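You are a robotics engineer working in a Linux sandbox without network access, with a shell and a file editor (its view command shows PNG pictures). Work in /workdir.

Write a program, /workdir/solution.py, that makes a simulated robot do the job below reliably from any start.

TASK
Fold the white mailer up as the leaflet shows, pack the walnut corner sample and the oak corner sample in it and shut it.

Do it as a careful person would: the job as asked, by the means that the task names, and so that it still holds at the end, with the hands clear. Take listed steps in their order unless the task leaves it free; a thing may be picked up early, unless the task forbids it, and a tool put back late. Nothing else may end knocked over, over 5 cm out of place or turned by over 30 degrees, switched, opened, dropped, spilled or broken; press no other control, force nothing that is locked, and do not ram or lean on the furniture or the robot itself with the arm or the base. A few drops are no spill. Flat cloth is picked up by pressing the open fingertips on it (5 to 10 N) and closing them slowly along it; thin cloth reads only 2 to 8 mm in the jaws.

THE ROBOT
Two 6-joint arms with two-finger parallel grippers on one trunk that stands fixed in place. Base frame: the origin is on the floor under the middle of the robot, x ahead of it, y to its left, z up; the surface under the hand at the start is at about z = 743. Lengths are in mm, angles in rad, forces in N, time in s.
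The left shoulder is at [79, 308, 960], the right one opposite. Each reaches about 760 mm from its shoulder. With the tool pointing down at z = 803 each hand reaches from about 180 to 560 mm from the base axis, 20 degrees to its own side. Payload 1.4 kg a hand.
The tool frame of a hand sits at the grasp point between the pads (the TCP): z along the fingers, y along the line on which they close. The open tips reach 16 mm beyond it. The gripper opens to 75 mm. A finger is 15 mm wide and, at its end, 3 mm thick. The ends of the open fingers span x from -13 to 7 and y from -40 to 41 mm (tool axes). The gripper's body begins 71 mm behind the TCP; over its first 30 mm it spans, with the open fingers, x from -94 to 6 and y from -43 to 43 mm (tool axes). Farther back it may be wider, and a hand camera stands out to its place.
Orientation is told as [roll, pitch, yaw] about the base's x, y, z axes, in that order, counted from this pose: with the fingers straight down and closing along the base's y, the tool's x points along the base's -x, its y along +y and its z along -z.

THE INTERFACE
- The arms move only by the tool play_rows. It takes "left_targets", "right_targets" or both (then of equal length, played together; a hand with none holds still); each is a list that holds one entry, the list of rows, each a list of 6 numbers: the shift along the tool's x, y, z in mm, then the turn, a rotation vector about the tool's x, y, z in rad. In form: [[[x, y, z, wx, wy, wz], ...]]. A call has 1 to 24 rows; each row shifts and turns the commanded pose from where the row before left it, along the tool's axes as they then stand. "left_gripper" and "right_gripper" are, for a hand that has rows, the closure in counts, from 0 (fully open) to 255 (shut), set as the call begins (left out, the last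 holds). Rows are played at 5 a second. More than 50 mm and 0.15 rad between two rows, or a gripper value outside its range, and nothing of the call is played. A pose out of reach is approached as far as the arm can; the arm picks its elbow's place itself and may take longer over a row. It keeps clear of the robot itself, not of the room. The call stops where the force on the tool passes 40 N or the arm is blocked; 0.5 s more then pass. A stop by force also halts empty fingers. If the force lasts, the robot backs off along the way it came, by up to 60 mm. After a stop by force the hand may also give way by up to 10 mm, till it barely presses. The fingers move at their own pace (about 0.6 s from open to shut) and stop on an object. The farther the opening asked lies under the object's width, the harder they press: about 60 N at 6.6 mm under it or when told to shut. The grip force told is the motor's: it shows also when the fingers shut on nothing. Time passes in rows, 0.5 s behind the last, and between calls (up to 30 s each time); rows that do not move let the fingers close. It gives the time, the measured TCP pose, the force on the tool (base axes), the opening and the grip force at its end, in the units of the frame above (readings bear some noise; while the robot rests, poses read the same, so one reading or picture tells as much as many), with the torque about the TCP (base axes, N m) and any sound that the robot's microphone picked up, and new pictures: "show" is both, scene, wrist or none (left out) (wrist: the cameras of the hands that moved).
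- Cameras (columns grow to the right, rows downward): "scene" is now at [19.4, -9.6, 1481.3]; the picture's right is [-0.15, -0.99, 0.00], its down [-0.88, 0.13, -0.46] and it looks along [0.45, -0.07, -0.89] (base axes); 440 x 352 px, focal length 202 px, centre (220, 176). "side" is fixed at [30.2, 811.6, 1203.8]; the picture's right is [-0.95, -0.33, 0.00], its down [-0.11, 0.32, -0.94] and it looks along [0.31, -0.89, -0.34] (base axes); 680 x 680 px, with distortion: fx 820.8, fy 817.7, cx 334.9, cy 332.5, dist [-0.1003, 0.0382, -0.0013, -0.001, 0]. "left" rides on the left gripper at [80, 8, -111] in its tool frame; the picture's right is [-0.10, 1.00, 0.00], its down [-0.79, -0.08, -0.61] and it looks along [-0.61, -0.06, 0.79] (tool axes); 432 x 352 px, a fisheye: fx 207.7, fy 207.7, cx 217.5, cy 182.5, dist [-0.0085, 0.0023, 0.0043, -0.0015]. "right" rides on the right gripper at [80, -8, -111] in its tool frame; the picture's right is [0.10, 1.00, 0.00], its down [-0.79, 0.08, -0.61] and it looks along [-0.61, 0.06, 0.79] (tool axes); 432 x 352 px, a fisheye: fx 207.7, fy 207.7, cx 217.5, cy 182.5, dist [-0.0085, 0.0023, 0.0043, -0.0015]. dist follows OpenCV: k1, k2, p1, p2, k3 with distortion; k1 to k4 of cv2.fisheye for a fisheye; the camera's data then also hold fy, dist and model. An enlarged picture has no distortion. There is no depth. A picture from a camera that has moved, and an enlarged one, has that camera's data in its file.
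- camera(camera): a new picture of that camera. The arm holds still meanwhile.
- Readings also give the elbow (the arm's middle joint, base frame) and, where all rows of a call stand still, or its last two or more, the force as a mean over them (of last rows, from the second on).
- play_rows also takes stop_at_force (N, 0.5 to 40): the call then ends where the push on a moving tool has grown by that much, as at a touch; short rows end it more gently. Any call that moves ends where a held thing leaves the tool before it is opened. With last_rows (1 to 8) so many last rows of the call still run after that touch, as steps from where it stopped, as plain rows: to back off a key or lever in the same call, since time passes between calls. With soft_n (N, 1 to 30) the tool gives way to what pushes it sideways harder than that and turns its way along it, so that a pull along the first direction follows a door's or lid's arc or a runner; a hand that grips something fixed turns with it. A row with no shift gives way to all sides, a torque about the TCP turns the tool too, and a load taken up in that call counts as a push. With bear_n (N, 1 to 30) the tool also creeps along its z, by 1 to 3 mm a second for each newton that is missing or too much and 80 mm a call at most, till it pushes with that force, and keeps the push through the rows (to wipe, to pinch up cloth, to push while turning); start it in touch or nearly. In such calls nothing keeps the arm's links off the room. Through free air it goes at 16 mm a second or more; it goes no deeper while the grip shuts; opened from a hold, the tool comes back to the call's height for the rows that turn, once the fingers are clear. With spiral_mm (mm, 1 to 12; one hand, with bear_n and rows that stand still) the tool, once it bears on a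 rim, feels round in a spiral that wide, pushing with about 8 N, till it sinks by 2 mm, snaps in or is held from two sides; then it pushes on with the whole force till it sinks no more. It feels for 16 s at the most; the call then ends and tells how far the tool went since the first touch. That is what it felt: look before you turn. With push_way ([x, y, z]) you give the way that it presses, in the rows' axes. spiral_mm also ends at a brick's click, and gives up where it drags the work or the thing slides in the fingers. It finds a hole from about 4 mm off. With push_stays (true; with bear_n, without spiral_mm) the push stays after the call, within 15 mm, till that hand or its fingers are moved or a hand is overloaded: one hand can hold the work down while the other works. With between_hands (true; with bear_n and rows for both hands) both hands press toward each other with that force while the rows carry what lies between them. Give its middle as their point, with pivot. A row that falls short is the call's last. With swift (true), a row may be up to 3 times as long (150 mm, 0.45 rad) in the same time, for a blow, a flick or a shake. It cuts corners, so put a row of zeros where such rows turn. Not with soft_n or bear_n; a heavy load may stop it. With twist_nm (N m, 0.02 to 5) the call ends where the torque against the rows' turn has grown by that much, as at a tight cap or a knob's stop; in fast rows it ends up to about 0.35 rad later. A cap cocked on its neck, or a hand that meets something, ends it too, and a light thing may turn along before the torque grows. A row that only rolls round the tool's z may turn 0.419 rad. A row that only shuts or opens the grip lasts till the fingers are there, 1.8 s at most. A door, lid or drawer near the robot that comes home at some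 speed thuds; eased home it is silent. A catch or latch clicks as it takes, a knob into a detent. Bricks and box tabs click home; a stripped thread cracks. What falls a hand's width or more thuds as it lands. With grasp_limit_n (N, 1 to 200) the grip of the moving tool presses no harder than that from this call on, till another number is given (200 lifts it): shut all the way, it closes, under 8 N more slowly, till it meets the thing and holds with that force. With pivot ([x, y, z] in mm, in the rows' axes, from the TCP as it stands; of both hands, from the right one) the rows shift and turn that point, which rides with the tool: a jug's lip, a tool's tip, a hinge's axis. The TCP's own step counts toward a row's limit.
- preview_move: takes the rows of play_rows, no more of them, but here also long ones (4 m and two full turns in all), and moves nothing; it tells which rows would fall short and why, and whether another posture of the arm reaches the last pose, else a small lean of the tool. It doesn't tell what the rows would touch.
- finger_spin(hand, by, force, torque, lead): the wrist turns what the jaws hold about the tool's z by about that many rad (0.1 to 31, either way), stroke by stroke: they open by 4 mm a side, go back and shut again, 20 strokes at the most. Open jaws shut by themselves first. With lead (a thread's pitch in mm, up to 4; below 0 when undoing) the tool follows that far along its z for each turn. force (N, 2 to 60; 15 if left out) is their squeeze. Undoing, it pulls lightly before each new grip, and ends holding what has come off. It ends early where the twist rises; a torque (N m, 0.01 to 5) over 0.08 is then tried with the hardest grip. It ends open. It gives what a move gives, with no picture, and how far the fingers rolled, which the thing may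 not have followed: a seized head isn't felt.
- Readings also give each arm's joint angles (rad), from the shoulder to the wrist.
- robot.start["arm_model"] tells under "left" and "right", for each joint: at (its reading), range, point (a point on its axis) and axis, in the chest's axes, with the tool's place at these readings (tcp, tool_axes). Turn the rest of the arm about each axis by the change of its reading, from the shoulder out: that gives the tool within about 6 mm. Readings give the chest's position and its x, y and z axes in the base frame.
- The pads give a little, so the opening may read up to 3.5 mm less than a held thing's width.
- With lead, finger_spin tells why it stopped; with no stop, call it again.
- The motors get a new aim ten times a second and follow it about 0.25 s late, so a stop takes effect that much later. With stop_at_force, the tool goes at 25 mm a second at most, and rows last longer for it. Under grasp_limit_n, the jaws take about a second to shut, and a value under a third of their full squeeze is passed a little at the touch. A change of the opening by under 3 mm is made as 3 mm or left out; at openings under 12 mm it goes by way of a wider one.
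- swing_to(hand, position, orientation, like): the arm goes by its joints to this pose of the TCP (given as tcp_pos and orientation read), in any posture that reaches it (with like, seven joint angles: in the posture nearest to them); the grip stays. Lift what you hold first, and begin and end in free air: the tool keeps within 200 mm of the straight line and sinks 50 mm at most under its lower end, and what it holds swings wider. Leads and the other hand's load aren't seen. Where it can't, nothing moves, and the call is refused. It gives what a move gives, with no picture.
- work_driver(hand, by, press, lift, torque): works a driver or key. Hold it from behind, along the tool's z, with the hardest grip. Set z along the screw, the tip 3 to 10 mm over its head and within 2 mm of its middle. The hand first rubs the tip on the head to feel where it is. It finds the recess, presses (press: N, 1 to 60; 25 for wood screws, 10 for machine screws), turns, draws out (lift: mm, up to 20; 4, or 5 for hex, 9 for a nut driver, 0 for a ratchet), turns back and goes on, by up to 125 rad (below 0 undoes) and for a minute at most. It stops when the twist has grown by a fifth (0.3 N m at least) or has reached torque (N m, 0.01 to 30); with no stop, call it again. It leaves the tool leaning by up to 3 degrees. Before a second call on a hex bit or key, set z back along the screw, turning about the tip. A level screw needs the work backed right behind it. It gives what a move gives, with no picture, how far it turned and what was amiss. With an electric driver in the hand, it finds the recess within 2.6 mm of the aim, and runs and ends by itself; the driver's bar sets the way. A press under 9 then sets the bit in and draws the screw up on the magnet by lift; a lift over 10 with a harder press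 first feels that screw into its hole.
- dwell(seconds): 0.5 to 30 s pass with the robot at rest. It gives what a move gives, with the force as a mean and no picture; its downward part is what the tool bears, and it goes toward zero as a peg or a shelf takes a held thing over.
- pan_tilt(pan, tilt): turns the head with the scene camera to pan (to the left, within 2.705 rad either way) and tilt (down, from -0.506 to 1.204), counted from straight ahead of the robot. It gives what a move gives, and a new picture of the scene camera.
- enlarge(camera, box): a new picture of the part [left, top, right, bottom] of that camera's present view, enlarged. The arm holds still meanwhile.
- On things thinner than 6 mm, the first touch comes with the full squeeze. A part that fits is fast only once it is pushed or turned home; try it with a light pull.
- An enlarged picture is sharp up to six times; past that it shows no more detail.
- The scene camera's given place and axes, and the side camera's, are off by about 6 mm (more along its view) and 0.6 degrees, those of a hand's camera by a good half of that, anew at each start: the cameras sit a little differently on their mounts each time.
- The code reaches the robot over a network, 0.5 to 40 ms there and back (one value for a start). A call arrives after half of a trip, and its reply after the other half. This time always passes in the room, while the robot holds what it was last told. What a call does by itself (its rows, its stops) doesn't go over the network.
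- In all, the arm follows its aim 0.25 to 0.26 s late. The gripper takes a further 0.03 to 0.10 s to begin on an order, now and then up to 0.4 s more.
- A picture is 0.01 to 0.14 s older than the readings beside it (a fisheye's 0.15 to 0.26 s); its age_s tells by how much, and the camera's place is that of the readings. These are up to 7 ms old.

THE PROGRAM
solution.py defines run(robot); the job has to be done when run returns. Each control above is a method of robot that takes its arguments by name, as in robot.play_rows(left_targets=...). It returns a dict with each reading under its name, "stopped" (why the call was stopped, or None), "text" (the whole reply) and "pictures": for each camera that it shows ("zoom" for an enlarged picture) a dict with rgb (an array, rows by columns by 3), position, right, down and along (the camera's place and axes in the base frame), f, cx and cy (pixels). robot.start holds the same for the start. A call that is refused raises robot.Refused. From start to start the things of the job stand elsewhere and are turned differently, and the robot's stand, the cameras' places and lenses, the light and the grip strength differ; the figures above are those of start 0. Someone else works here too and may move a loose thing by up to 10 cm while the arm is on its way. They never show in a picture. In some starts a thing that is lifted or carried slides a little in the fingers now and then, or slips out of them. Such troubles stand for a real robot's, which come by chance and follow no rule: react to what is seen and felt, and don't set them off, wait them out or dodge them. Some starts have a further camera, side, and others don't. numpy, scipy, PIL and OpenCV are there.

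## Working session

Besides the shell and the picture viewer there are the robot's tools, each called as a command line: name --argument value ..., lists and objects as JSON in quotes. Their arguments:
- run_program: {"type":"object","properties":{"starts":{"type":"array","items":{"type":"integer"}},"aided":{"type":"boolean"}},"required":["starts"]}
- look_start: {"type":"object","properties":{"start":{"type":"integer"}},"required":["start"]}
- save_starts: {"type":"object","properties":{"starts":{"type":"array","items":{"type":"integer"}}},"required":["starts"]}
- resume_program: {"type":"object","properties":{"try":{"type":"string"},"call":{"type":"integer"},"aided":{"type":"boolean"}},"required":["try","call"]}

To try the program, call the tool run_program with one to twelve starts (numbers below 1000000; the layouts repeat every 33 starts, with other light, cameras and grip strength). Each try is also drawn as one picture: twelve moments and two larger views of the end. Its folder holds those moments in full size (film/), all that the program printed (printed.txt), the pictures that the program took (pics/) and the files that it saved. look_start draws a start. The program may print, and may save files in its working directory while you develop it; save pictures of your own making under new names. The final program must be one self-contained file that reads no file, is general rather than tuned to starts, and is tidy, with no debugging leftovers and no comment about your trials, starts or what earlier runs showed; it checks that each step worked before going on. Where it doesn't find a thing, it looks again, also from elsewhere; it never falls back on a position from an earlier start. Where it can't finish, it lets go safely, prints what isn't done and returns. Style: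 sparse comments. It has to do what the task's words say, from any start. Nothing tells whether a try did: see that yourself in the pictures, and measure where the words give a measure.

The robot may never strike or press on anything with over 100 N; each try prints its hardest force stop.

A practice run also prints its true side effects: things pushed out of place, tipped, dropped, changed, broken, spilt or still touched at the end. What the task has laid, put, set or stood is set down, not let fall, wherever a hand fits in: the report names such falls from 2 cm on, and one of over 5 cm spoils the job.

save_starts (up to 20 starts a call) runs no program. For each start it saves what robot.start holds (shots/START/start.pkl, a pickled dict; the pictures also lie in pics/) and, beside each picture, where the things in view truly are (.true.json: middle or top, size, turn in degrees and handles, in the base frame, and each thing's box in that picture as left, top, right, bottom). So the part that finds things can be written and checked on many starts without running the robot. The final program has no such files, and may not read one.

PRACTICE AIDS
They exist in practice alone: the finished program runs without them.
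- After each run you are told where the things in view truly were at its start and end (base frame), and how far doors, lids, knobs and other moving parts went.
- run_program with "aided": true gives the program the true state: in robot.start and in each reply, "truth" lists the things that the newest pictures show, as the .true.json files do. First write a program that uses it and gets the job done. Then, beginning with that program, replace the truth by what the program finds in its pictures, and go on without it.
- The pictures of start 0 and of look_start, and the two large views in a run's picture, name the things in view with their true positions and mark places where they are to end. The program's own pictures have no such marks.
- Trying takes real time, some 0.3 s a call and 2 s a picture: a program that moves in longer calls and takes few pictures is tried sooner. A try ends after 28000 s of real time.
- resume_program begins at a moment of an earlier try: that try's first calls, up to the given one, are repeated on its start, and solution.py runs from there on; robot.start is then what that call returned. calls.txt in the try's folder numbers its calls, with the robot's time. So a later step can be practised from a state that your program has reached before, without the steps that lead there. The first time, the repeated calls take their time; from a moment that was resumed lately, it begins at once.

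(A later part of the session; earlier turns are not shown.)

View /workdir/m.png

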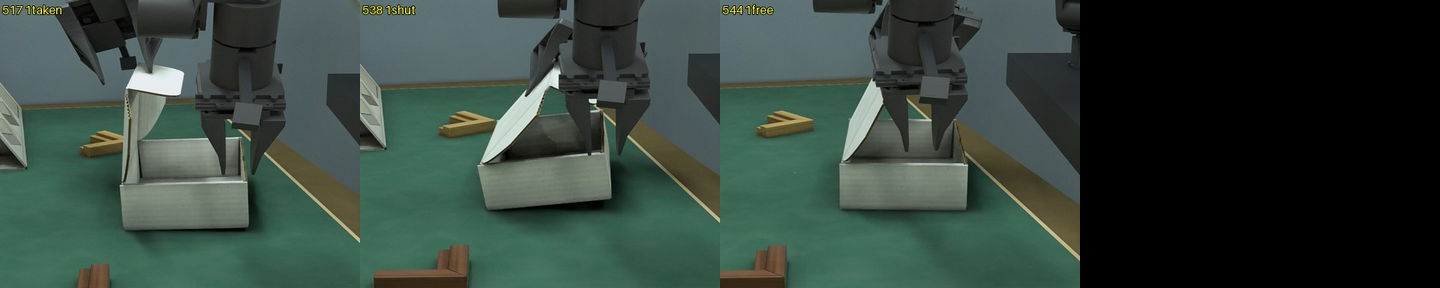

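```bash
cd /workdir && cat src/g_fold.py && cat e.py
```

```text
# Rolling a side: angles of its two creases, the fingers' places on the inner and outer wall, push inward and down.
ROLL = ((3, 18, 17, 36, 3, 2), (15, 30, 17, 34, 5.5, 3), (35, 38, 17, 30, 5, 5), (60, 40, 16, 26, 4, 7),
        (80, 35, 15, 23, 4, 11), (95, 28, 15, 22, 4, 16), (95, 40, 28, 24, 3, 5), (92, 58, 50, 14, 1, 3))


def crease_moment(width, angle):
    return width * (0.6 + 0.003 * angle)


def outward(panel):
    return np.cross(EZ, PANELS[panel][2])


def across(out, lean, side, flip):
    """Jaws that close along `out`; the wrist leans by `lean` toward `out` and by `side` toward the camera."""
    heading = deg(np.arctan2(out[1], out[0])) + 90 * flip
    return turn(np.cross(EZ, out) * rad(lean)) @ tool_axes(heading, side, heading + 180)


def backed(T, by):
    return T @ frame(None, (0, 0, -by))


def outer_pad(R, out, opening):
    """The lowest corner of the pad that lies toward `out`, in the tool's axes."""
    return vec(np.clip(-40 * R[2, 0], -6, 6), opening / 2 * np.sign(R[:, 1] @ out), 16)


class Folder(Bench):
    """The single folds. Places and directions are in the axes of the mailer's base."""

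    def spot(self, panel, point, angles=None):
        return apply(panel_frames(np.eye(4), {**self.angles, **(angles or {})})[panel], point)

    def at(self, place, R, point=TIP):
        return self.box @ frame(R, vec(*place) - R @ point)

    def way(self, direction):
        return np.asarray(direction, float) @ self.box[:3, :3].T

    def where(self, hand, point=TIP):
        return apply(inverse(self.box) @ self.arms[hand].pose, point)

    def reach(self, hand, T, over, opening, within=None):
        self.travel(hand, T, self.table + over - 16, opening)
        if within:
            self.settle(hand, within=within)

    def stroke(self, hand, pose, force, steps, speed=50., **options):
        return self.move({hand: [pose(t) for t in steps]}, speed, {hand: self.way([force(t) for t in steps])}, **options)

    def press(self, hand, place, R, over, force=20.):
        self.arms[hand].point = TIP
        T = self.at((*place, 0)[:3], R)
        self.reach(hand, shifted(T, 14 * EZ), over, 0, 2)
        self.move({hand: shifted(T, EZ)}, 20)
        self.move({}, pushes={hand: -force * EZ})

    def hold_base(self, hand):
        s = SIDE[hand]
        self.press(hand, (0, 45 * s), tool_axes(-90 * s, 22, 90 * s), 120)

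    def lift_off(self, hand, by=(0, 0, 60)):
        self.move({}, pushes={hand: NO_PUSH})
        self.move({hand: shifted(self.arms[hand].goal, self.way(by))}, 100)

    def stand_by(self, hand):
        s = SIDE[hand]
        if self.arms[hand].push.any():
            self.move({}, pushes={hand: NO_PUSH})
        self.travel(hand, self.at((-30, 230 * s, 130), tool_axes(-90 * s, 22, 90 * s)), self.table + 95)

    def pry(self, hand, panel, edge, flip, side, angle, squeeze=10, weight=18., over=60):
        """One finger stands behind the crease; the other takes the flat panel by its edge and tips it up."""
        arm, out = self.arms[hand], outward(panel)
        R = across(out, 3, side, flip)
        pad, edge = outer_pad(R, out, 75), vec(*edge, -HALF) + 3.5 * out
        arm.point = pad * (1, 0, 1)
        self.reach(hand, self.at(edge + 8 * EZ, R, pad), over, 75, 1.5)
        self.move({hand: self.at(edge - 1.5 * EZ, R, pad)}, 20)
        self.move({}, pushes={hand: -8 * EZ})
        self.grip({hand: 64})
        heel = pad * (1, -arm.opening / 75, 1)
        arm.point = heel * (1, 0.75, 1)
        self.move({}, pushes={hand: -weight * EZ})
        r = self.grip({hand: 35}, grasp_limit_n=squeeze)
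        LOG('pry', self.where(hand, heel * (1, -1, 1)) - edge + 3.5 * out, arm.opening, r[hand + '_grasp_force'])
        if arm.opening < 50:
            return False
        arm.point = heel
        self.move({hand: [self.at(self.where(hand, heel), across(out, -t, side, flip), heel) for t in (0, angle / 2, angle)]}, 35)
        return arm.opening > 42

    def end_pry(self, hand, panel):
        self.grip({hand: 75})
        T = shifted(self.arms[hand].goal, self.way(25 * EZ + 4 * outward(panel)))
        self.move({hand: [T, shifted(T, 25 * EZ)]}, 60, {hand: [NO_PUSH] * 2})

    def pry_side(self, hand):
        s = SIDE[hand]
        held = self.pry(hand, hand + ' inner', (-10, END_Y * s), -s, 0, 42)
        self.end_pry(hand, hand + ' inner')
        return held

    def pry_front(self):
        held = self.pry('left', 'front', (-129.7, 50), 1, 20, 32, 14, 22)
        self.end_pry('left', 'front')
        return held

    def fold_front(self):
        """A pad lifts the loosened wall by its edge and bends it far over, since it springs back."""
        arm, edge, begin = self.arms['left'], vec(-129.7, 62, -HALF), self.angles['front']

        def pose(t, off=0.):
            place = (self.spot('front', edge, {'front': t}) - 13 * EZ if t < 85 else
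                     self.spot('front', edge + 13 * EX, {'front': t}))
            R = across(-EX, np.interp(t, (30, 60, 90, 150), (6, 12, 4, -8)), 18, 1)
            return self.at((place[0] - off, place[1], max(place[2], 0.5)), R, arm.point)

        def force(t):
            return vec(np.interp(t, (10, 30, 60, 85, 140), (9, 7.5, 5, 3.8, 2.5)), 0, np.interp(t, (30, 90, 140), (1, 0, -4)))

        R = across(-EX, 0, 18, 1)
        arm.point = outer_pad(R, -EX, 64)
        self.reach('left', shifted(pose(begin, 6), 4 * EZ), 70, 64, 2)
        self.move({'left': [pose(begin, 5), pose(begin, -1)]}, 20)
        self.move({}, pushes={'left': self.way(force(begin))})
        self.stroke('left', pose, force, np.linspace(begin, max(begin, 75), 8)[1:], 40)
        SEE(self, 'left', 75)
        arm.point = outer_pad(R, -EX, 25)
        self.stroke('left', pose, force, (84, 92, 100, 110, 120, 130, 140, 148), 40, openings={'left': 25})
        SEE(self, 'left', 'front peak')
        self.robot.dwell(seconds=10)
        self.stroke('left', pose, lambda t: force(t) * (t - 90) / 70, (135, 120, 105, 95), 40)
        self.move({'left': [pose(85), pose(72), pose(65, 6)]}, 15, {'left': [NO_PUSH] * 3})
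        self.lift_off('left')

    def pin(self, t, y=None, off=0.):
        """The shut left fingers, lying under the lid while the back wall stands at t."""
        def by(angles, values):
            return np.interp(t, angles, values)
        point = (by((30, 70), (186, 172)), y or by((10, 28), (128, 84)), by((28, 80), (-22, -3)) - off)
        R = tool_axes(by((30, 90), (8, -5)), by((10, 28, 50, 130), (57, 80, 78, 70)), by((30, 90), (98, 85)))
        return self.at(self.spot('back', point, {'back': t}), R, vec(6, 0, 16))

    def slip_under_lid(self):
        self.arms['left'].point = vec(6, 0, 16)
        self.reach('left', self.pin(11, 175), 120, 0, 3)
        held = self.pry('right', 'back', (126.5, -120), 1, 15, 17, 14, 22, 120)
        SEE(self, 'right', 'pried')
        if held:
            self.move({'left': [self.pin(11), self.pin(14)]}, 50)
        self.end_pry('right', 'back')
        return held

    def push_back(self, begin, end):
        def force(t):
            return vec(-np.sin(rad(t)), 0, np.cos(rad(t))) * np.interp(t - begin, (0, 40), (0.8, 2.4))
        self.stroke('left', self.pin, force, np.linspace(begin, end, 10)[1:])
        SEE(self, 'left', 'back peak')

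    def fold_back(self):
        self.hold_base('right')
        self.push_back(14, 88)
        self.move({'left': [self.pin(t) for t in (70, 55, 42)]}, 80, {'left': NO_PUSH})
        self.lift_off('right')
        self.press('right', (-20, -163), tool_axes(0, 35, -90), 90, 24)
        self.look()
        self.push_back(42, 146)
        self.robot.dwell(seconds=10)
        self.move({'left': [self.pin(t) for t in (130, 115, 100, 88)]}, 40, {'left': NO_PUSH})
        self.move({'left': [self.pin(80), self.pin(70)]}, 12)
        self.move({'left': [self.pin(62, 84, 10), self.pin(62, 190, 10)]}, 100)

    def fold_ear(self, hand, wall):
        s, name, arm = SIDE[hand], f'{hand} {wall} ear', self.arms[hand]
        arm.point = vec(-7, 0, 16)

        def pose(t, off=0.):
            place = self.spot(name, (96 if wall == 'back' else -96, 155 * s, -4 - off), {name: t})
            return self.at(place, tool_axes(-95 * s, np.interp(t, (20, 80), (48, 42)), 95 * s), arm.point)

        def force(t):
            return panel_frames(np.eye(4), {**self.angles, name: t})[name][:3, 2] * crease_moment(57, t) / 50

        begin = self.angles.get(name, 0)
        self.reach(hand, shifted(pose(begin, 16), self.way((0, 25 * s, 50))), 130, 0)
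        self.move({hand: pose(begin, 16)}, 80)
        self.stroke(hand, pose, force, [*np.linspace(begin, 150, 10), 135, 115, 100])
        self.move({hand: [pose(85), pose(70)]}, 15, {hand: [NO_PUSH] * 2})
        self.move({hand: shifted(pose(70, 10), 70 * EZ)}, 100)

    def clamp_ears(self, hand):
        """The jaws draw the two ears of one side together and down, which holds both walls upright."""
        s, arm = SIDE[hand], self.arms[hand]
        corners = np.array([self.spot(f'{hand} {wall} ear', (x, 150 * s, 0)) for wall, x in (('front', -121), ('back', 121))])
        y, z, R = corners[:, 1].mean(), corners[:, 2].max(), tool_axes(90 * s, 52, 90 * s)
        arm.point = vec(-22, 0, -6)
        self.reach(hand, self.at((0, y, z + 14), R, arm.point), 130, 75, 2.5)
        self.move({hand: self.at((0, y, z - 3), R, arm.point)}, 20, {hand: -3 * EZ})
        SEE(self, hand, 'on')
        for opening, y in ((62, 112), (50, 105), (40, 98), (32, 92), (30, 86)):
            self.move({hand: self.at((0, y * s, min(z, 42 + opening / 3)), R, arm.point)}, 20, {hand: -8 * EZ}, {hand: opening})
            SEE(self, hand, opening, (20, 0, 30))
        self.move({}, pushes={hand: -22 * EZ})

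    def side_pose(self, hand, y, z, lean, point=TIP):
        s = SIDE[hand]
        return self.at((-15, s * y, z), across(s * EY, lean, np.interp(lean, (20, 60), (20, 10)), -s), point)

    def behind_side(self, hand, t):
        radius, a = np.interp(t, (0, 15, 80), (88, 50, 54)), rad(t)
        return self.side_pose(hand, WALL_Y + radius * np.cos(a) + 3 * np.sin(a),
                              max(4, radius * np.sin(a) - 6 * np.cos(a)), np.interp(t, (10, 40), (62, 78)))

    def raise_side(self, hand, begin):
        def force(t):
            return vec(0, -SIDE[hand] * 2.5, 1.5 * np.cos(rad(t))) * min(1, (t - begin) / 15)
        for t in np.linspace(begin, 90, 7):
            self.stroke(hand, lambda t: self.behind_side(hand, t), force, [t])
            SIDES(self, hand, t)
        SEE(self, hand, 'raised', (0, 100 * SIDE[hand], 50))

    def roll_side(self, hand):
        """One finger stays on the outer wall; the other wipes the inner wall over and down."""
        s, arm = SIDE[hand], self.arms[hand]

        def jaws(top, inner, along, height):
            angles = {hand + ' outer': 90, hand + ' top': top, hand + ' inner': inner}
            tips = self.spot(hand + ' inner', (0, s * (INNER_Y + along), -HALF), angles), vec(0, s * (WALL_Y + HALF), height)
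            span, middle = tips[0] - tips[1], np.mean(tips, 0)
            return self.side_pose(hand, s * middle[1], middle[2], deg(np.arctan2(span[2], -s * span[1]))), np.linalg.norm(span)

        T, opening = jaws(*ROLL[0][:4])
        self.move({hand: shifted(T, self.way(12 * s * EY))}, 40, {hand: NO_PUSH})
        self.grip({hand: opening})
        for *shape, inward, down in ROLL:
            T, opening = jaws(*shape)
            r = self.move({hand: T}, 35, {hand: self.way((0, -s * inward, -down))}, {hand: opening}, grasp_limit_n=20)
            SEE(self, hand, f'{shape} {opening:.0f} {r[hand+"_grasp_force"]}', (0, 100 * s, 50))

    def squeeze_side(self, hand):
        """The tabs scrape over the base; tilting the shut jaws then draws them into the slots' mouths."""
        out, top, self.heard = self.way((0, SIDE[hand], 0)), vec(-13, 0, -18), ''
        self.move({hand: self.side_pose(hand, 97, 13, -8)}, 20, {hand: 2 * out}, {hand: 34})
        self.move({hand: self.side_pose(hand, 103, 14, -3)}, 20, {hand: 3 * out}, {hand: 0}, grasp_limit_n=200)
        SIDES(self, hand, 'squeezed')
        closed = self.arms[hand].opening < 13
        self.move({hand: self.side_pose(hand, 105, 50, -15, top)}, 20, {hand: -12 * EZ})
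        SIDES(self, hand, 'tilted')
        self.move({}, pushes={hand: -5 * EZ})
        self.move({hand: self.side_pose(hand, 105, 20, 0)}, 40, {hand: NO_PUSH}, {hand: 45})
        SIDES(self, hand, 'open')
        self.lift_off(hand)
        return closed

    def click_side(self, hand):
        s = SIDE[hand]
        self.press(hand, (0, 99 * s, 65), tool_axes(-90 * s, 18, 155 * s), 70, 24)
        SIDES(self, hand, self.heard)
        return self.heard.count('click') >= 2

    def spread_ears(self, hand):
        """The jaws pass between the two ears and open, which bends both far over."""
        s, arm = SIDE[hand], self.arms[hand]
        arm.point = vec(6, 0, 0)

        def go(y, opening, speed, push=0.):
            T = self.at((0, s * y, 35), tool_axes(90 * s, 10, 90 * s), arm.point)
            self.move({hand: T}, speed, {hand: self.way((0, -s * push, 0))}, {hand: opening})
            SEE(self, hand, y)
        self.reach(hand, self.at((0, s * 140, 35), tool_axes(90 * s, 10, 90 * s), arm.point), 90, 36, 2.5)
        for step in ((85, 36, 50, 3), (70, 55, 30, 3), (52, 75, 30, 2), (70, 75, 20), (85, 55, 15), (130, 40, 15)):
            go(*step)

    def hold_wall(self, hand):
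        s = SIDE[hand]
        self.arms[hand].point = TIP
        T = self.at((-WALL_X, 58 * s, 42), tool_axes(-90 * s, 40, 90 * s))
        self.reach(hand, shifted(T, 36 * EZ), 90, 36)
        self.move({hand: T}, 60)
        self.settle(hand, within=2)
        self.grip({hand: 0})
        self.move({}, pushes={hand: -6 * EZ})

    def let_go(self, hand):
        self.move({}, pushes={hand: NO_PUSH})
        self.grip({hand: 36})
        self.move({hand: shifted(self.arms[hand].goal, 40 * EZ)}, 100)

    def flap_pose(self, hand, panel, t, opening, off=0., low=176):
        """The jaws astride a crease of the upright lid, with the front pad's end on the flap."""
        s = SIDE[hand]
        R, point = ((tool_axes(-88 * s, 62, 95 * s), (301, 35 * s)) if panel == 'tuck' else
                    (tool_axes(90 * s, 55, 90 * s), (np.interp(t, (40, 110), (low, 197)), np.interp(t, (60, 110), (136, 134)) * s)))
        self.arms[hand].point = vec(3, -np.sign(R[0, 1]) * opening / 2, 16)
        return self.at(self.spot(panel, (*point, -HALF - off), {panel: t}), R, self.arms[hand].point)

    def squeeze_flap(self, hand, panel, push):
        for t in (130, 150, 175):
            opening = 42 * np.sin(rad(t)) + 2 if t < 170 else 0
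            self.move({hand: self.flap_pose(hand, panel, t, max(opening, 8))}, 30,
                      {hand: self.way(push) * (175 - t) / 50}, {hand: opening})
            SEE(self, hand, t, (50, 0, 130))

    def free_flap(self, hand, panel):
        for t, opening in ((150, 26), (130, 44), (110, 64), (85, 75)):
            self.move({hand: self.flap_pose(hand, panel, t, opening, low=197)}, 20, {hand: NO_PUSH}, {hand: opening})
            SEE(self, hand, t, (50, 0, 130))
        self.move({hand: backed(self.arms[hand].goal, 50)}, 80)

    def fold_wing(self, hand):
        panel = hand + ' wing'
        begin = self.angles.get(panel, 0)

        def force(t):
            return 2.2 * vec(-np.cos(rad(t - 10)), -SIDE[hand] * np.sin(rad(t - 10)), 0)

        T = self.flap_pose(hand, panel, begin, 58, 18)
        self.reach(hand, backed(T, 50), 0, 58)
        self.move({hand: T}, 80)
        self.stroke(hand, lambda t: self.flap_pose(hand, panel, t, 58), force, np.linspace(begin, 112, 8)[1:])
        self.squeeze_flap(hand, panel, (0, -2 * SIDE[hand], 0))

    def fold_tuck(self, hand):
        """One hand pinches the tuck flap and turns it level; the other takes it over and lays it against the lid."""
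        s, lid = SIDE[hand], self.angles['lid']
        grasp = turn(EY * np.pi / 2) @ tool_axes(-90 * s, 78, 90 * s)
        self.arms[hand].point = TIP

        def pose(t):
            return panel_frames(self.box, {**self.angles, 'lid': lid - t / 9, 'tuck': t})['tuck'] @ frame(grasp, vec(283, 64 * s, 0) - grasp @ TIP)

        self.reach(hand, backed(pose(0), 60), 0, 60)
        self.move({hand: pose(0)}, 60)
        self.settle(hand, within=3)
        self.grip({hand: 0})
        self.move({}, pushes={hand: -7 * EZ})
        turns = [t for t in range(10, 100, 4) if self.room(hand, backed(pose(t), 40)) > 2]
        self.move({hand: [pose(t) for t in turns]}, 80)
        self.angles.update(lid=lid - turns[-1] / 9, tuck=turns[-1])
        SEE(self, hand, 'twist', (50, 0, 130))

    def lid_jaws(self, hand, lid, tuck, on_tuck, gap=0.):
        """The jaws astride the edge where lid and tuck flap meet: pose and opening."""
        s, angles = SIDE[hand], {'lid': lid, 'tuck': tuck}
        tips = (self.spot('lid', (TUCK_X - np.interp(lid, (0, 60), (max(10, tuck - 102), 36)), 20 * s, -HALF - gap), angles),
                self.spot('tuck', (TUCK_X + on_tuck, 20 * s, -HALF), angles))
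        span = tips[0] - tips[1]
        R = turn(-EY * np.arctan2(span[2], span[0])) @ tool_axes(-87 * s, np.interp(lid, (0, 50), (62, 40)), 95 * s)
        self.arms[hand].point = vec(5, 0, 16)
        return self.at(np.mean(tips, 0), R, self.arms[hand].point), np.linalg.norm(span)

    def take_over(self, hand):
        other, lid, tuck = OTHER[hand], self.angles['lid'], self.angles['tuck']
        T, opening = self.lid_jaws(hand, lid, tuck, 41, 12)
        self.reach(hand, shifted(T, 22 * EZ), 0, opening, 2.5)
        self.move({hand: T}, 20, {hand: -8 * EZ})
        SEE(self, hand, 'on', (50, 0, 130))
        self.move({}, pushes={other: NO_PUSH}, openings={other: 24})
        self.move({other: backed(self.arms[other].goal, 60)}, 80)
        SEE(self, hand, 'taken', (50, 0, 130))
        self.stand_by(other)

    def shut_lid(self, hand):
        begin = self.angles['lid']
        for lid in np.r_[np.linspace(begin, 60, 5), 69]:
            T, opening = self.lid_jaws(hand, lid, 124, 37)
            self.move({hand: T}, 40, {hand: -np.interp(lid, (0, 60), (6, 2)) * EZ}, {hand: opening})
            SEE(self, hand, lid, (0, 0, 100))
        T, opening = self.lid_jaws(hand, 71, 60, 30)
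        self.move({hand: shifted(self.arms[hand].goal, self.way((-10, 0, -4)))}, 15, openings={hand: opening})
        SEE(self, hand, 'let', (0, 0, 60))
        for lid in (78, 90):
            T, _ = self.lid_jaws(hand, lid, 30, 28)
            self.move({hand: T}, 30, {hand: -4 * EZ})
            SEE(self, hand, lid, (0, 0, 60))
        self.move({}, pushes={hand: -7 * EZ})
        SEE(self, hand, 'home', (0, 0, 60))


def run(robot):
    b=start(robot,'092_start22/ck_432.pkl'); ONLY.extend('lid tuck Rwing Lwing'.split())
    for h in (R,L):
        if h==L: b.hold_wall(OTHER[h]); b.look()
        b.fold_wing(h); b.free_flap(h,h+' wing'); b.let_go(OTHER[h]); b.stand_by(OTHER[h]); b.angles[h+' wing']=90; b.look()
    b.fold_tuck(L); CHECK(b,Spy.n); b.take_over(R);  SNAP(b,'1taken','side',(0,0,90))
    b.shut_lid(R); SNAP(b,'1shut','side',(0,0,60))
    b.lift_off(R,(0,0,70)); b.look(); SNAP(b,'1free','side',(0,0,60))
    b.robot.dwell(seconds=20); b.look()
```

```bash
cd /workdir && cat src/c_box.py && cat lib0.py && cat dev.py
```

```text
# The mailer's cutting pattern (mm): x runs from the front wall to the lid, y to the left.
HALF = 1.5
WALL_X, WALL_Y, HEIGHT = 66.5, 108.2, 63.
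EAR_Y, TOP_Y, INNER_Y, END_Y = 105., 171.4, 178.1, 240.
LID_X, TUCK_X, END_X, WING_Y = 129.5, 259., 315., 97.


def both_sides(points):
    return points + [(x, -y) for x, y in points[::-1]]


def cutting_pattern():
    """name: (parent, point on the crease, axis of the fold, outline)."""
    panels = {
        'base': (None, (0, 0), EX, both_sides([(-WALL_X, WALL_Y), (WALL_X, WALL_Y)])),
        'front': ('base', (-WALL_X, 0), EY,
                  both_sides([(-119.3, 3.5), (-123, 9), (-129.7, 11), (-129.7, 105.5), (-WALL_X, 105.5)])),
        'back': ('base', (WALL_X, 0), -EY, both_sides([(WALL_X, 105.5), (LID_X, 105.5)])),
        'lid': ('back', (LID_X, 0), -EY, both_sides([(LID_X, 97.8), (TUCK_X, 97.8)])),
        'tuck': ('lid', (TUCK_X, 0), -EY,
                 both_sides([(TUCK_X, 92.6), (293, 92.6), (304, 89.7), (312, 81.5), (END_X, 70)]))}
    for name, s in SIDE.items():
        def add(key, parent, y, outline):
            points = [(a, s * b) for a, b in outline]
            panels[f'{name} {key}'] = (parent, (0, s * y), s * EX, points[::s])
        ear = [(70, EAR_Y), (70, 164.3), (73.7, 168), (112, 168), (125, 142.7), (127.3, EAR_Y)]
        add('front ear', 'front', EAR_Y, [(-x, y) for x, y in ear[::-1]])
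        add('back ear', 'back', EAR_Y, ear)
        add('outer', 'base', WALL_Y, [(-68, WALL_Y), (-68, TOP_Y), (68, TOP_Y), (68, WALL_Y)])
        add('top', f'{name} outer', TOP_Y, [(-63.6, TOP_Y), (-63.6, INNER_Y), (63.6, INNER_Y), (63.6, TOP_Y)])
        add('inner', f'{name} top', INNER_Y,
            [(-63.5, INNER_Y), (-61, END_Y), (-48, END_Y), (-46, 242.7), (-24, 242.7), (-22, END_Y),
             (22, END_Y), (24, 242.7), (46, 242.7), (48, END_Y), (61, END_Y), (63.5, INNER_Y)])
        add('wing', 'lid', WING_Y, [(132, WING_Y), (133.3, 106), (138, 115.2), (146, 124.7), (160, 136),
                                    (186, 151.3), (233, 151.3), (252, WING_Y)])
    return {k: (parent, vec(*point, 0), axis, np.array([(x, y, 0.) for x, y in outline]))
            for k, (parent, point, axis, outline) in panels.items()}


PANELS = cutting_pattern()


def inside(outline, xy):
    hit = np.zeros(len(xy), bool)
    for a, b in zip(outline, np.roll(outline, -1, 0)):
        if a[1] != b[1]:
            crossing = a[0] + (xy[:, 1] - a[1]) * (b[0] - a[0]) / (b[1] - a[1])
            hit ^= ((a[1] > xy[:, 1]) != (b[1] > xy[:, 1])) & (xy[:, 0] < crossing)
    return hit


def edge_samples(step=6.):
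    """Points along all panel edges: panel, point, outward normal, and whether the flat blank ends there."""
    names, points, normals = [], [], []
    for name, (_, _, _, outline) in PANELS.items():
        for a, b in zip(outline, np.roll(outline, -1, 0)):
            n = int(np.linalg.norm(b - a) / step) if np.linalg.norm(b - a) > 9 else 0
            for t in (np.arange(n) + 0.5) / max(n, 1):
                names.append(name)
                points.append(a + t * (b - a))
                normals.append(np.cross(EZ, unit(b - a)))
    points, normals = np.array(points), np.array(normals)
    covered = np.any([inside(p[3], points + 6 * normals) for p in PANELS.values()], 0)
    return np.array(names), points, normals, ~covered


EDGE_PANEL, EDGE_POINT, EDGE_NORMAL, EDGE_IS_RIM = edge_samples()
RIM, RIM_NORMAL = EDGE_POINT[EDGE_IS_RIM] + HALF * EZ, EDGE_NORMAL[EDGE_IS_RIM]


def face_samples(name, step=6.):
    outline = PANELS[name][3]
    grid = np.array([(x, y, 0) for x in np.arange(-130, END_X, step) for y in np.arange(-END_Y, END_Y, step)])
    return np.r_[grid[inside(outline, grid)], EDGE_POINT[EDGE_PANEL == name], outline]


FACES = {name: face_samples(name) for name in PANELS}


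def panel_frames(pose, angles):
    frames = {None: pose}
    for name, (parent, point, axis, _) in PANELS.items():
        frames[name] = frames[parent] @ about(point, axis, angles.get(name, 0.))
    return frames


def flat_pose(x, y, z, heading):
    return frame(turn(EZ * rad(heading)), (x, y, z))


def heading_of(T):
    return deg(np.arctan2(T[1, 0], T[0, 0]))


import sys
L,R='left','right'
def tip(b,h): a=b.arms[h]; return apply(inverse(b.box)@a.pose,a.point),b.box[:3,:3].T@a.force
def TRACK(b):
    b.overview(); T=Spy.truth; m=T['white mailer']; n=m['n']; A,B=[vec(0,0)],[m['centre'][:2]]
    for k,t in T.items():
        if k in NAMES: b.angles[NAMES[k]]=t['now']
    F=panel_frames(np.eye(4),b.angles)
    for k,p in (('front wall',(-66.5,0)),('back wall',(66.5,0)),('left outer wall',(0,108.2)),('right outer wall',(0,-108.2)),('lid',(129.5,0)),('left wall top',(0,171.4)),('right wall top',(0,-171.4))):
        if k in T and T[k]['n']==n: A.append(apply(F[NAMES[k]],(*p,0))[:2]); B.append(T[k]['pivot'][:2])
    A,B=np.array(A),np.array(B)
    x=least_squares(lambda x:np.r_[(apply(flat_pose(x[0],x[1],0,x[2]),np.c_[A,0*A[:,0]])[:,:2]-B).ravel(),x[2]-m['yaw']-90],[*m['centre'][:2],m['yaw']+90]).x
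    T=flat_pose(x[0],x[1],0,x[2])
    if not hasattr(b,'t0'): b.t0=b.box@inverse(T)
    b.box=b.t0@T
def why(b,h,T,op=0):
    B=b.arms[h].balls(T,op); j,m=b.arms[h].joints_for(T)
    return '%4.0f %4.0f %4.0f'%(200*m,min(99,(slab_distance(B[:,:3])-B[:,3]).min()),min(99,(B[:,2]-B[:,3]).min()-b.table))
def cloud(op):
    P=[]
    for l in np.arange(0,80,5.):
        th=np.interp(l,(0,30,75),(2.3,7.5,28)); x0=np.interp(l,(0,55),(-7,-57))
        P+=[(x,s*(op/2+y),16-l,0 if l<38 else 1) for x in np.linspace(x0,6,2+int(l/10)) for y in (0,th) for s in (1,-1)]
    P+=[(x,y,z,2) for x in np.linspace(-94,6,12) for y in np.linspace(-43,43,10) for z in (-71,-86)]
    P+=[(-44+31*np.cos(a),31*np.sin(a),z,3) for a in np.arange(0,6.28,.3) for z in np.arange(-95,-200,-10)]
    P+=[(x,0,-115,4) for x in range(-10,80,6)]+[(87+x,y,-115+z,4) for x in (-14,0,14) for y in (-22,-11,0,11,22) for z in (-14,0,14)]
    P=np.array(P,float); return P[:,:3],P[:,3].astype(int)
def card_distance(F,name,pts):
    q=apply(inverse(F[name]),pts); O=PANELS[name][3]; a=O[:,:2]; d=np.roll(a,-1,0)-a
    t=np.clip(((q[:,None,:2]-a)*d).sum(2)/(d*d).sum(1),0,1); e=np.linalg.norm(q[:,None,:2]-a-t[...,None]*d,axis=2).min(1)
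    return np.hypot(np.where(inside(O,q),0,e),q[:,2])-HALF
def touch(b,h,T,op=0,box=None,lim=8,**ang):
    F=panel_frames(b.box if box is None else box,{**b.angles,**{k.replace('_',' '):v for k,v in ang.items()}}); P,k=cloud(op); P=apply(T,P); out=[]
    B=b.arms[h].balls(T,op)[-7:]
    for n in PANELS:
        d=card_distance(F,n,P)
        out+=[f"{w}/{n}:{d[k==i].min():.0f}" for i,w in enumerate(('tip','fing','palm','neck','cam')) if d[k==i].min()<lim]
        d=(card_distance(F,n,B[:,:3])-B[:,3]).min()
        if d<lim: out.append(f'arm/{n}:{d:.0f}')
    return ' '.join(out).replace('left ','L').replace('right ','R')
def start(robot,ck='006_start22/ck_cal.pkl'):
    b=RESUME(Spy(robot),Folder,ck)
    if ck.startswith('006'):
        for a in b.arms.values(): a.way,a.friction=np.zeros(6),np.array([STICTION,STICTION])
    b.__dict__.setdefault('carrying',False)
    return b
def _look(b,label=''):
    if not DRY: TRACK(b); LOG('look',label,TRUE(b)); CHECK(b,Spy.n)
Folder.look=_look
def SEE(b,h,label,at=(0,0,30)):
    if not DRY: LOG(label,tip(b,h)[0],'to',apply(inverse(b.box)@b.arms[h].goal,b.arms[h].point),'op',b.arms[h].opening,' '.join(x for x in ANG(b,at).split() if '=' not in x or not ONLY or x.split('=')[0] in ONLY))
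def HIT(b,h,T,op,label,lim=3,**ang):
    if DRY:
        s=touch(b,h,T,op,lim=lim,**ang).replace(' ear','ear')
        s=' '.join(x for x in s.split() if not x.startswith('tip') or int(x.split(':')[1])<-1)
        if s: print('   hit',label,s)
def clear(b,h,T,op,states,skip=('base',),tipl=0):
    P,k=cloud(op); P=apply(T,P[P[:,2]<=16-tipl]); B=b.arms[h].balls(T,op)[-7:]; best=(99,'')
    for st in states:
        F=panel_frames(b.box,{**b.angles,**st})
        for n in PANELS:
            if n not in skip: best=min(best,(min(card_distance(F,n,P).min(),(card_distance(F,n,B[:,:3])-B[:,3]).min()),n))
    return best
ONLY=[]
def ZOOM(b,h,p,r,label):
    if DRY: return
    from PIL import Image, ImageDraw
    pic=b.hand_view(h); u,v=to_pixels(pic,apply(inverse(b.arms[h].camera)@b.box,p)); u=np.clip(u,r,432-r); v=np.clip(v,.8*r,352-.8*r)
    q=b.robot.enlarge(camera=h,box=[int(u-r),int(v-.8*r),int(u+r),int(v+.8*r)])['pictures']['zoom']
    im=Image.fromarray(q['rgb']).resize((480,384),Image.LANCZOS); ImageDraw.Draw(im).text((3,3),f'{Spy.n} {label}',fill=(255,255,0),font_size=16,stroke_width=1,stroke_fill=(0,0,0))
    im.save(f'snap_{Spy.n:04d}.jpg',quality=88)
def cam_pose(b,h,target,Rm,dist):
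    a=b.arms[h]; M=nudge(a.mount,a.errors[12:]); return b.at(target,Rm,M[:3,3]+dist*M[:3,2])
def RECT(b,h,p,half,label):
    if DRY: return
    from PIL import Image, ImageDraw
    pic=b.hand_view(h); V=inverse(b.arms[h].camera)@b.box; u,v=to_pixels(pic,apply(V,p)); r=max(36,1.3*half*207/apply(V,p)[2]); v=min(v,352-.8*r)
    q=b.robot.enlarge(camera=h,box=[int(u-r),int(v-.8*r),int(u+r),int(v+.8*r)])['pictures']['zoom']
    k=240/half; J,I=np.meshgrid(np.arange(480)-240,np.arange(384)-192); P=np.stack([p[0]+J/k,p[1]-I/k,p[2]+0*I],-1)
    uv=to_pixels(q,apply(inverse(camera_frame(q))@camera_frame(pic)@V,P.reshape(-1,3))).reshape(384,480,2).astype('f')
    im=Image.fromarray(cv2.remap(q['rgb'],uv,None,cv2.INTER_CUBIC)); d=ImageDraw.Draw(im)
    for y in range(int(p[1]-half),int(p[1]+half)):
        i=192-(y-p[1])*k; d.line((0,i,20 if y%2 else 40,i),fill=(255,0,0))
        if y%2==0: d.text((42,i-6),str(y),fill=(255,0,0))
    im.save(f'snap_{Spy.n:04d}.jpg',quality=92)
def SIDES(b,h,t):
    if DRY: return
    s=ANG(b,(0,100*SIDE[h],50)); Z=b.box[:3,:3].T@b.arms[h].pose[:3,2]
    LOG(t,b.arms[h].force.round(),b.where(h),'lean %.0f'%deg(np.arctan2(-SIDE[h]*Z[1],-Z[2])),b.arms[h].opening,*[Spy.truth.get(h+' '+k,{}).get('now') for k in('outer wall','wall top','inner wall')],s[:14])
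import pickle, traceback
np.set_printoptions(suppress=True,precision=1,linewidth=200)
_LOGF=open('log.txt','w')
def LOG(*a):
    print(f'[{Spy.n}]',*[round(float(x),2) if isinstance(x,(float,np.floating)) else x for x in a],file=_LOGF,flush=True)
class Spy:
    n=0; truth={}; shots=[]
    def __init__(s,robot): s._r=robot; s.start=robot.start; s.Refused=robot.Refused; s.note(robot.start)
    def note(s,r):
        for t in r.get('truth') or []: Spy.truth[t['name'].replace('white mailer ','')]=dict(t,n=Spy.n)
    def __getattr__(s,k):
        f=getattr(s._r,k)
        def g(**a):
            Spy.n+=1; r=f(**a); s.note(r)
            if r.get('stopped'): LOG('STOPPED',r['stopped'][:70],r['left_force'],r['right_force'])
            if k=='play_rows':
                for l in r['text'].split('\n'):
                    if not l.startswith(('time','left_','right_','chest','head','stops so far','stopped in','left joints','right joints')) and l.strip(): LOG('TEXT',l[:220])
            return r
        return g
def CHECK(b,name):
    d={k:v for k,v in b.__dict__.items() if k!='robot'}
    pickle.dump((Spy.n,d),open(f'ck_{name}.pkl','wb')); LOG('CHECKPOINT',name)
def RESUME(robot,cls,path):
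    n,d=pickle.load(open('/workdir/runs/'+path,'rb')); b=cls.__new__(cls); b.__dict__.update(d); b.robot=robot; Spy.n=n
    for h,a in list(b.arms.items()):
        x=Arm.__new__(Arm); x.__dict__.update(a); b.arms[h]=x
    return b
def CHECK(b,name):
    d={k:v for k,v in b.__dict__.items() if k!='robot'}; d['arms']={h:a.__dict__ for h,a in b.arms.items()}
    pickle.dump((Spy.n,d),open(f'ck_{name}.pkl','wb'))
    if isinstance(name,str): LOG('CHECKPOINT',name)
def SNAP(b,label,cam='side',at=(20,0,50),half=210):
    from PIL import Image, ImageDraw
    n0=Spy.n
    if cam=='side':
        if not hasattr(b,'side'): b.side=b.robot.start['pictures'].get('side')
        c=b.side
        if c is None: cam='scene'
    if cam=='side':
        d=apply(b.box,at)-c['position']; z=d@c['along']; u=c['cx']+c['f']*(d@c['right'])/z; v=c['cy']+c['f']*(d@c['down'])/z; r=half*c['f']/z
        u=np.clip(u,r,680-r); v=np.clip(v,.8*r,680-.8*r)
        p=b.robot.enlarge(camera='side',box=[int(u-r),int(v-.8*r),int(u+r),int(v+.8*r)])['pictures']['zoom']
    elif cam=='scene': p=b.close_up(apply(b.box,np.array(at)+np.array([[-.7,-1,0],[.7,1,0]])*half*.8),0)
    elif half<100:
        pic=b.robot.camera(camera=cam)['pictures'][cam] if not hasattr(b,'w'+cam) else getattr(b,'w'+cam); setattr(b,'w'+cam,pic)
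        u,v=to_pixels(pic,apply(inverse(b.arms[cam].mount),b.arms[cam].point)); r=half*1.4; u=np.clip(u,r,432-r); v=np.clip(v,.8*r,352-.8*r)
        p=b.robot.enlarge(camera=cam,box=[int(u-r),int(v-.8*r),int(u+r),int(v+.8*r)])['pictures']['zoom']
    else: p=b.robot.camera(camera=cam)['pictures'][cam]
    im=Image.fromarray(p['rgb']).resize((480,384),Image.LANCZOS); ImageDraw.Draw(im).text((3,3),f'{Spy.n} {label}',fill=(255,255,0),font_size=16,stroke_width=1,stroke_fill=(0,0,0))
    im.save(f'snap_{Spy.n:04d}.jpg',quality=88); CHECK(b,Spy.n)
    T={k:t for k,t in Spy.truth.items() if t['n']>n0}
    short=lambda k:k.replace('left ','L').replace('right ','R').replace(' wall','').replace('wall ','').replace('front ear','fe').replace('back ear','be').replace('lid wing','wing').replace(' flap','')
    m=T.get('white mailer')
    LOG('SNAP',label) if label[0].isdigit() else LOG('SNAP',label,*([m['centre'],m['yaw']+90,'tilt',m['tilt']] if m else []),' '.join(f"{short(k)}={t['now']:.0f}" for k,t in sorted(T.items()) if 'now' in t and abs(t['now'])>.5))
def TIPS(b,h): a=b.arms[h]; I=inverse(b.box); return apply(I@a.pose,TIP),apply(I@a.goal,TIP),I[:3,:3]@a.force
def ANG(b,at=(0,0,20)):
    n0=Spy.n; b.close_up(apply(b.box,np.array(at)+np.array([[-.7,-1,0],[.7,1,0]])*60),0)
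    T={k:t for k,t in Spy.truth.items() if t['n']>n0}
    short=lambda k:k.replace('left ','L').replace('right ','R').replace(' wall','').replace('wall ','').replace('front ear','fe').replace('back ear','be').replace('lid wing','wing').replace(' flap','')
    m=T.get('white mailer')
    return (f"({m['centre'][0]:.0f},{m['centre'][1]:.0f},{m['yaw']+90:.0f}) t{m['tilt']} " if m else '')+' '.join(f"{short(k)}={t['now']:.0f}" for k,t in sorted(T.items()) if 'now' in t and abs(t['now'])>.5)
NAMES={'front wall':'front','back wall':'back','lid':'lid','tuck flap':'tuck'}
for _s in SIDE: NAMES.update({f'{_s} {a}':f'{_s} {c}' for a,c in [('front ear','front ear'),('back ear','back ear'),('outer wall','outer'),('wall top','top'),('inner wall','inner'),('lid wing','wing')]})
def TRUE(b,at=(0,0,20)):
    s=ANG(b,at)
    for k,t in Spy.truth.items():
        if k in NAMES: b.angles[NAMES[k]]=t['now']
    return s
DRY=False
```

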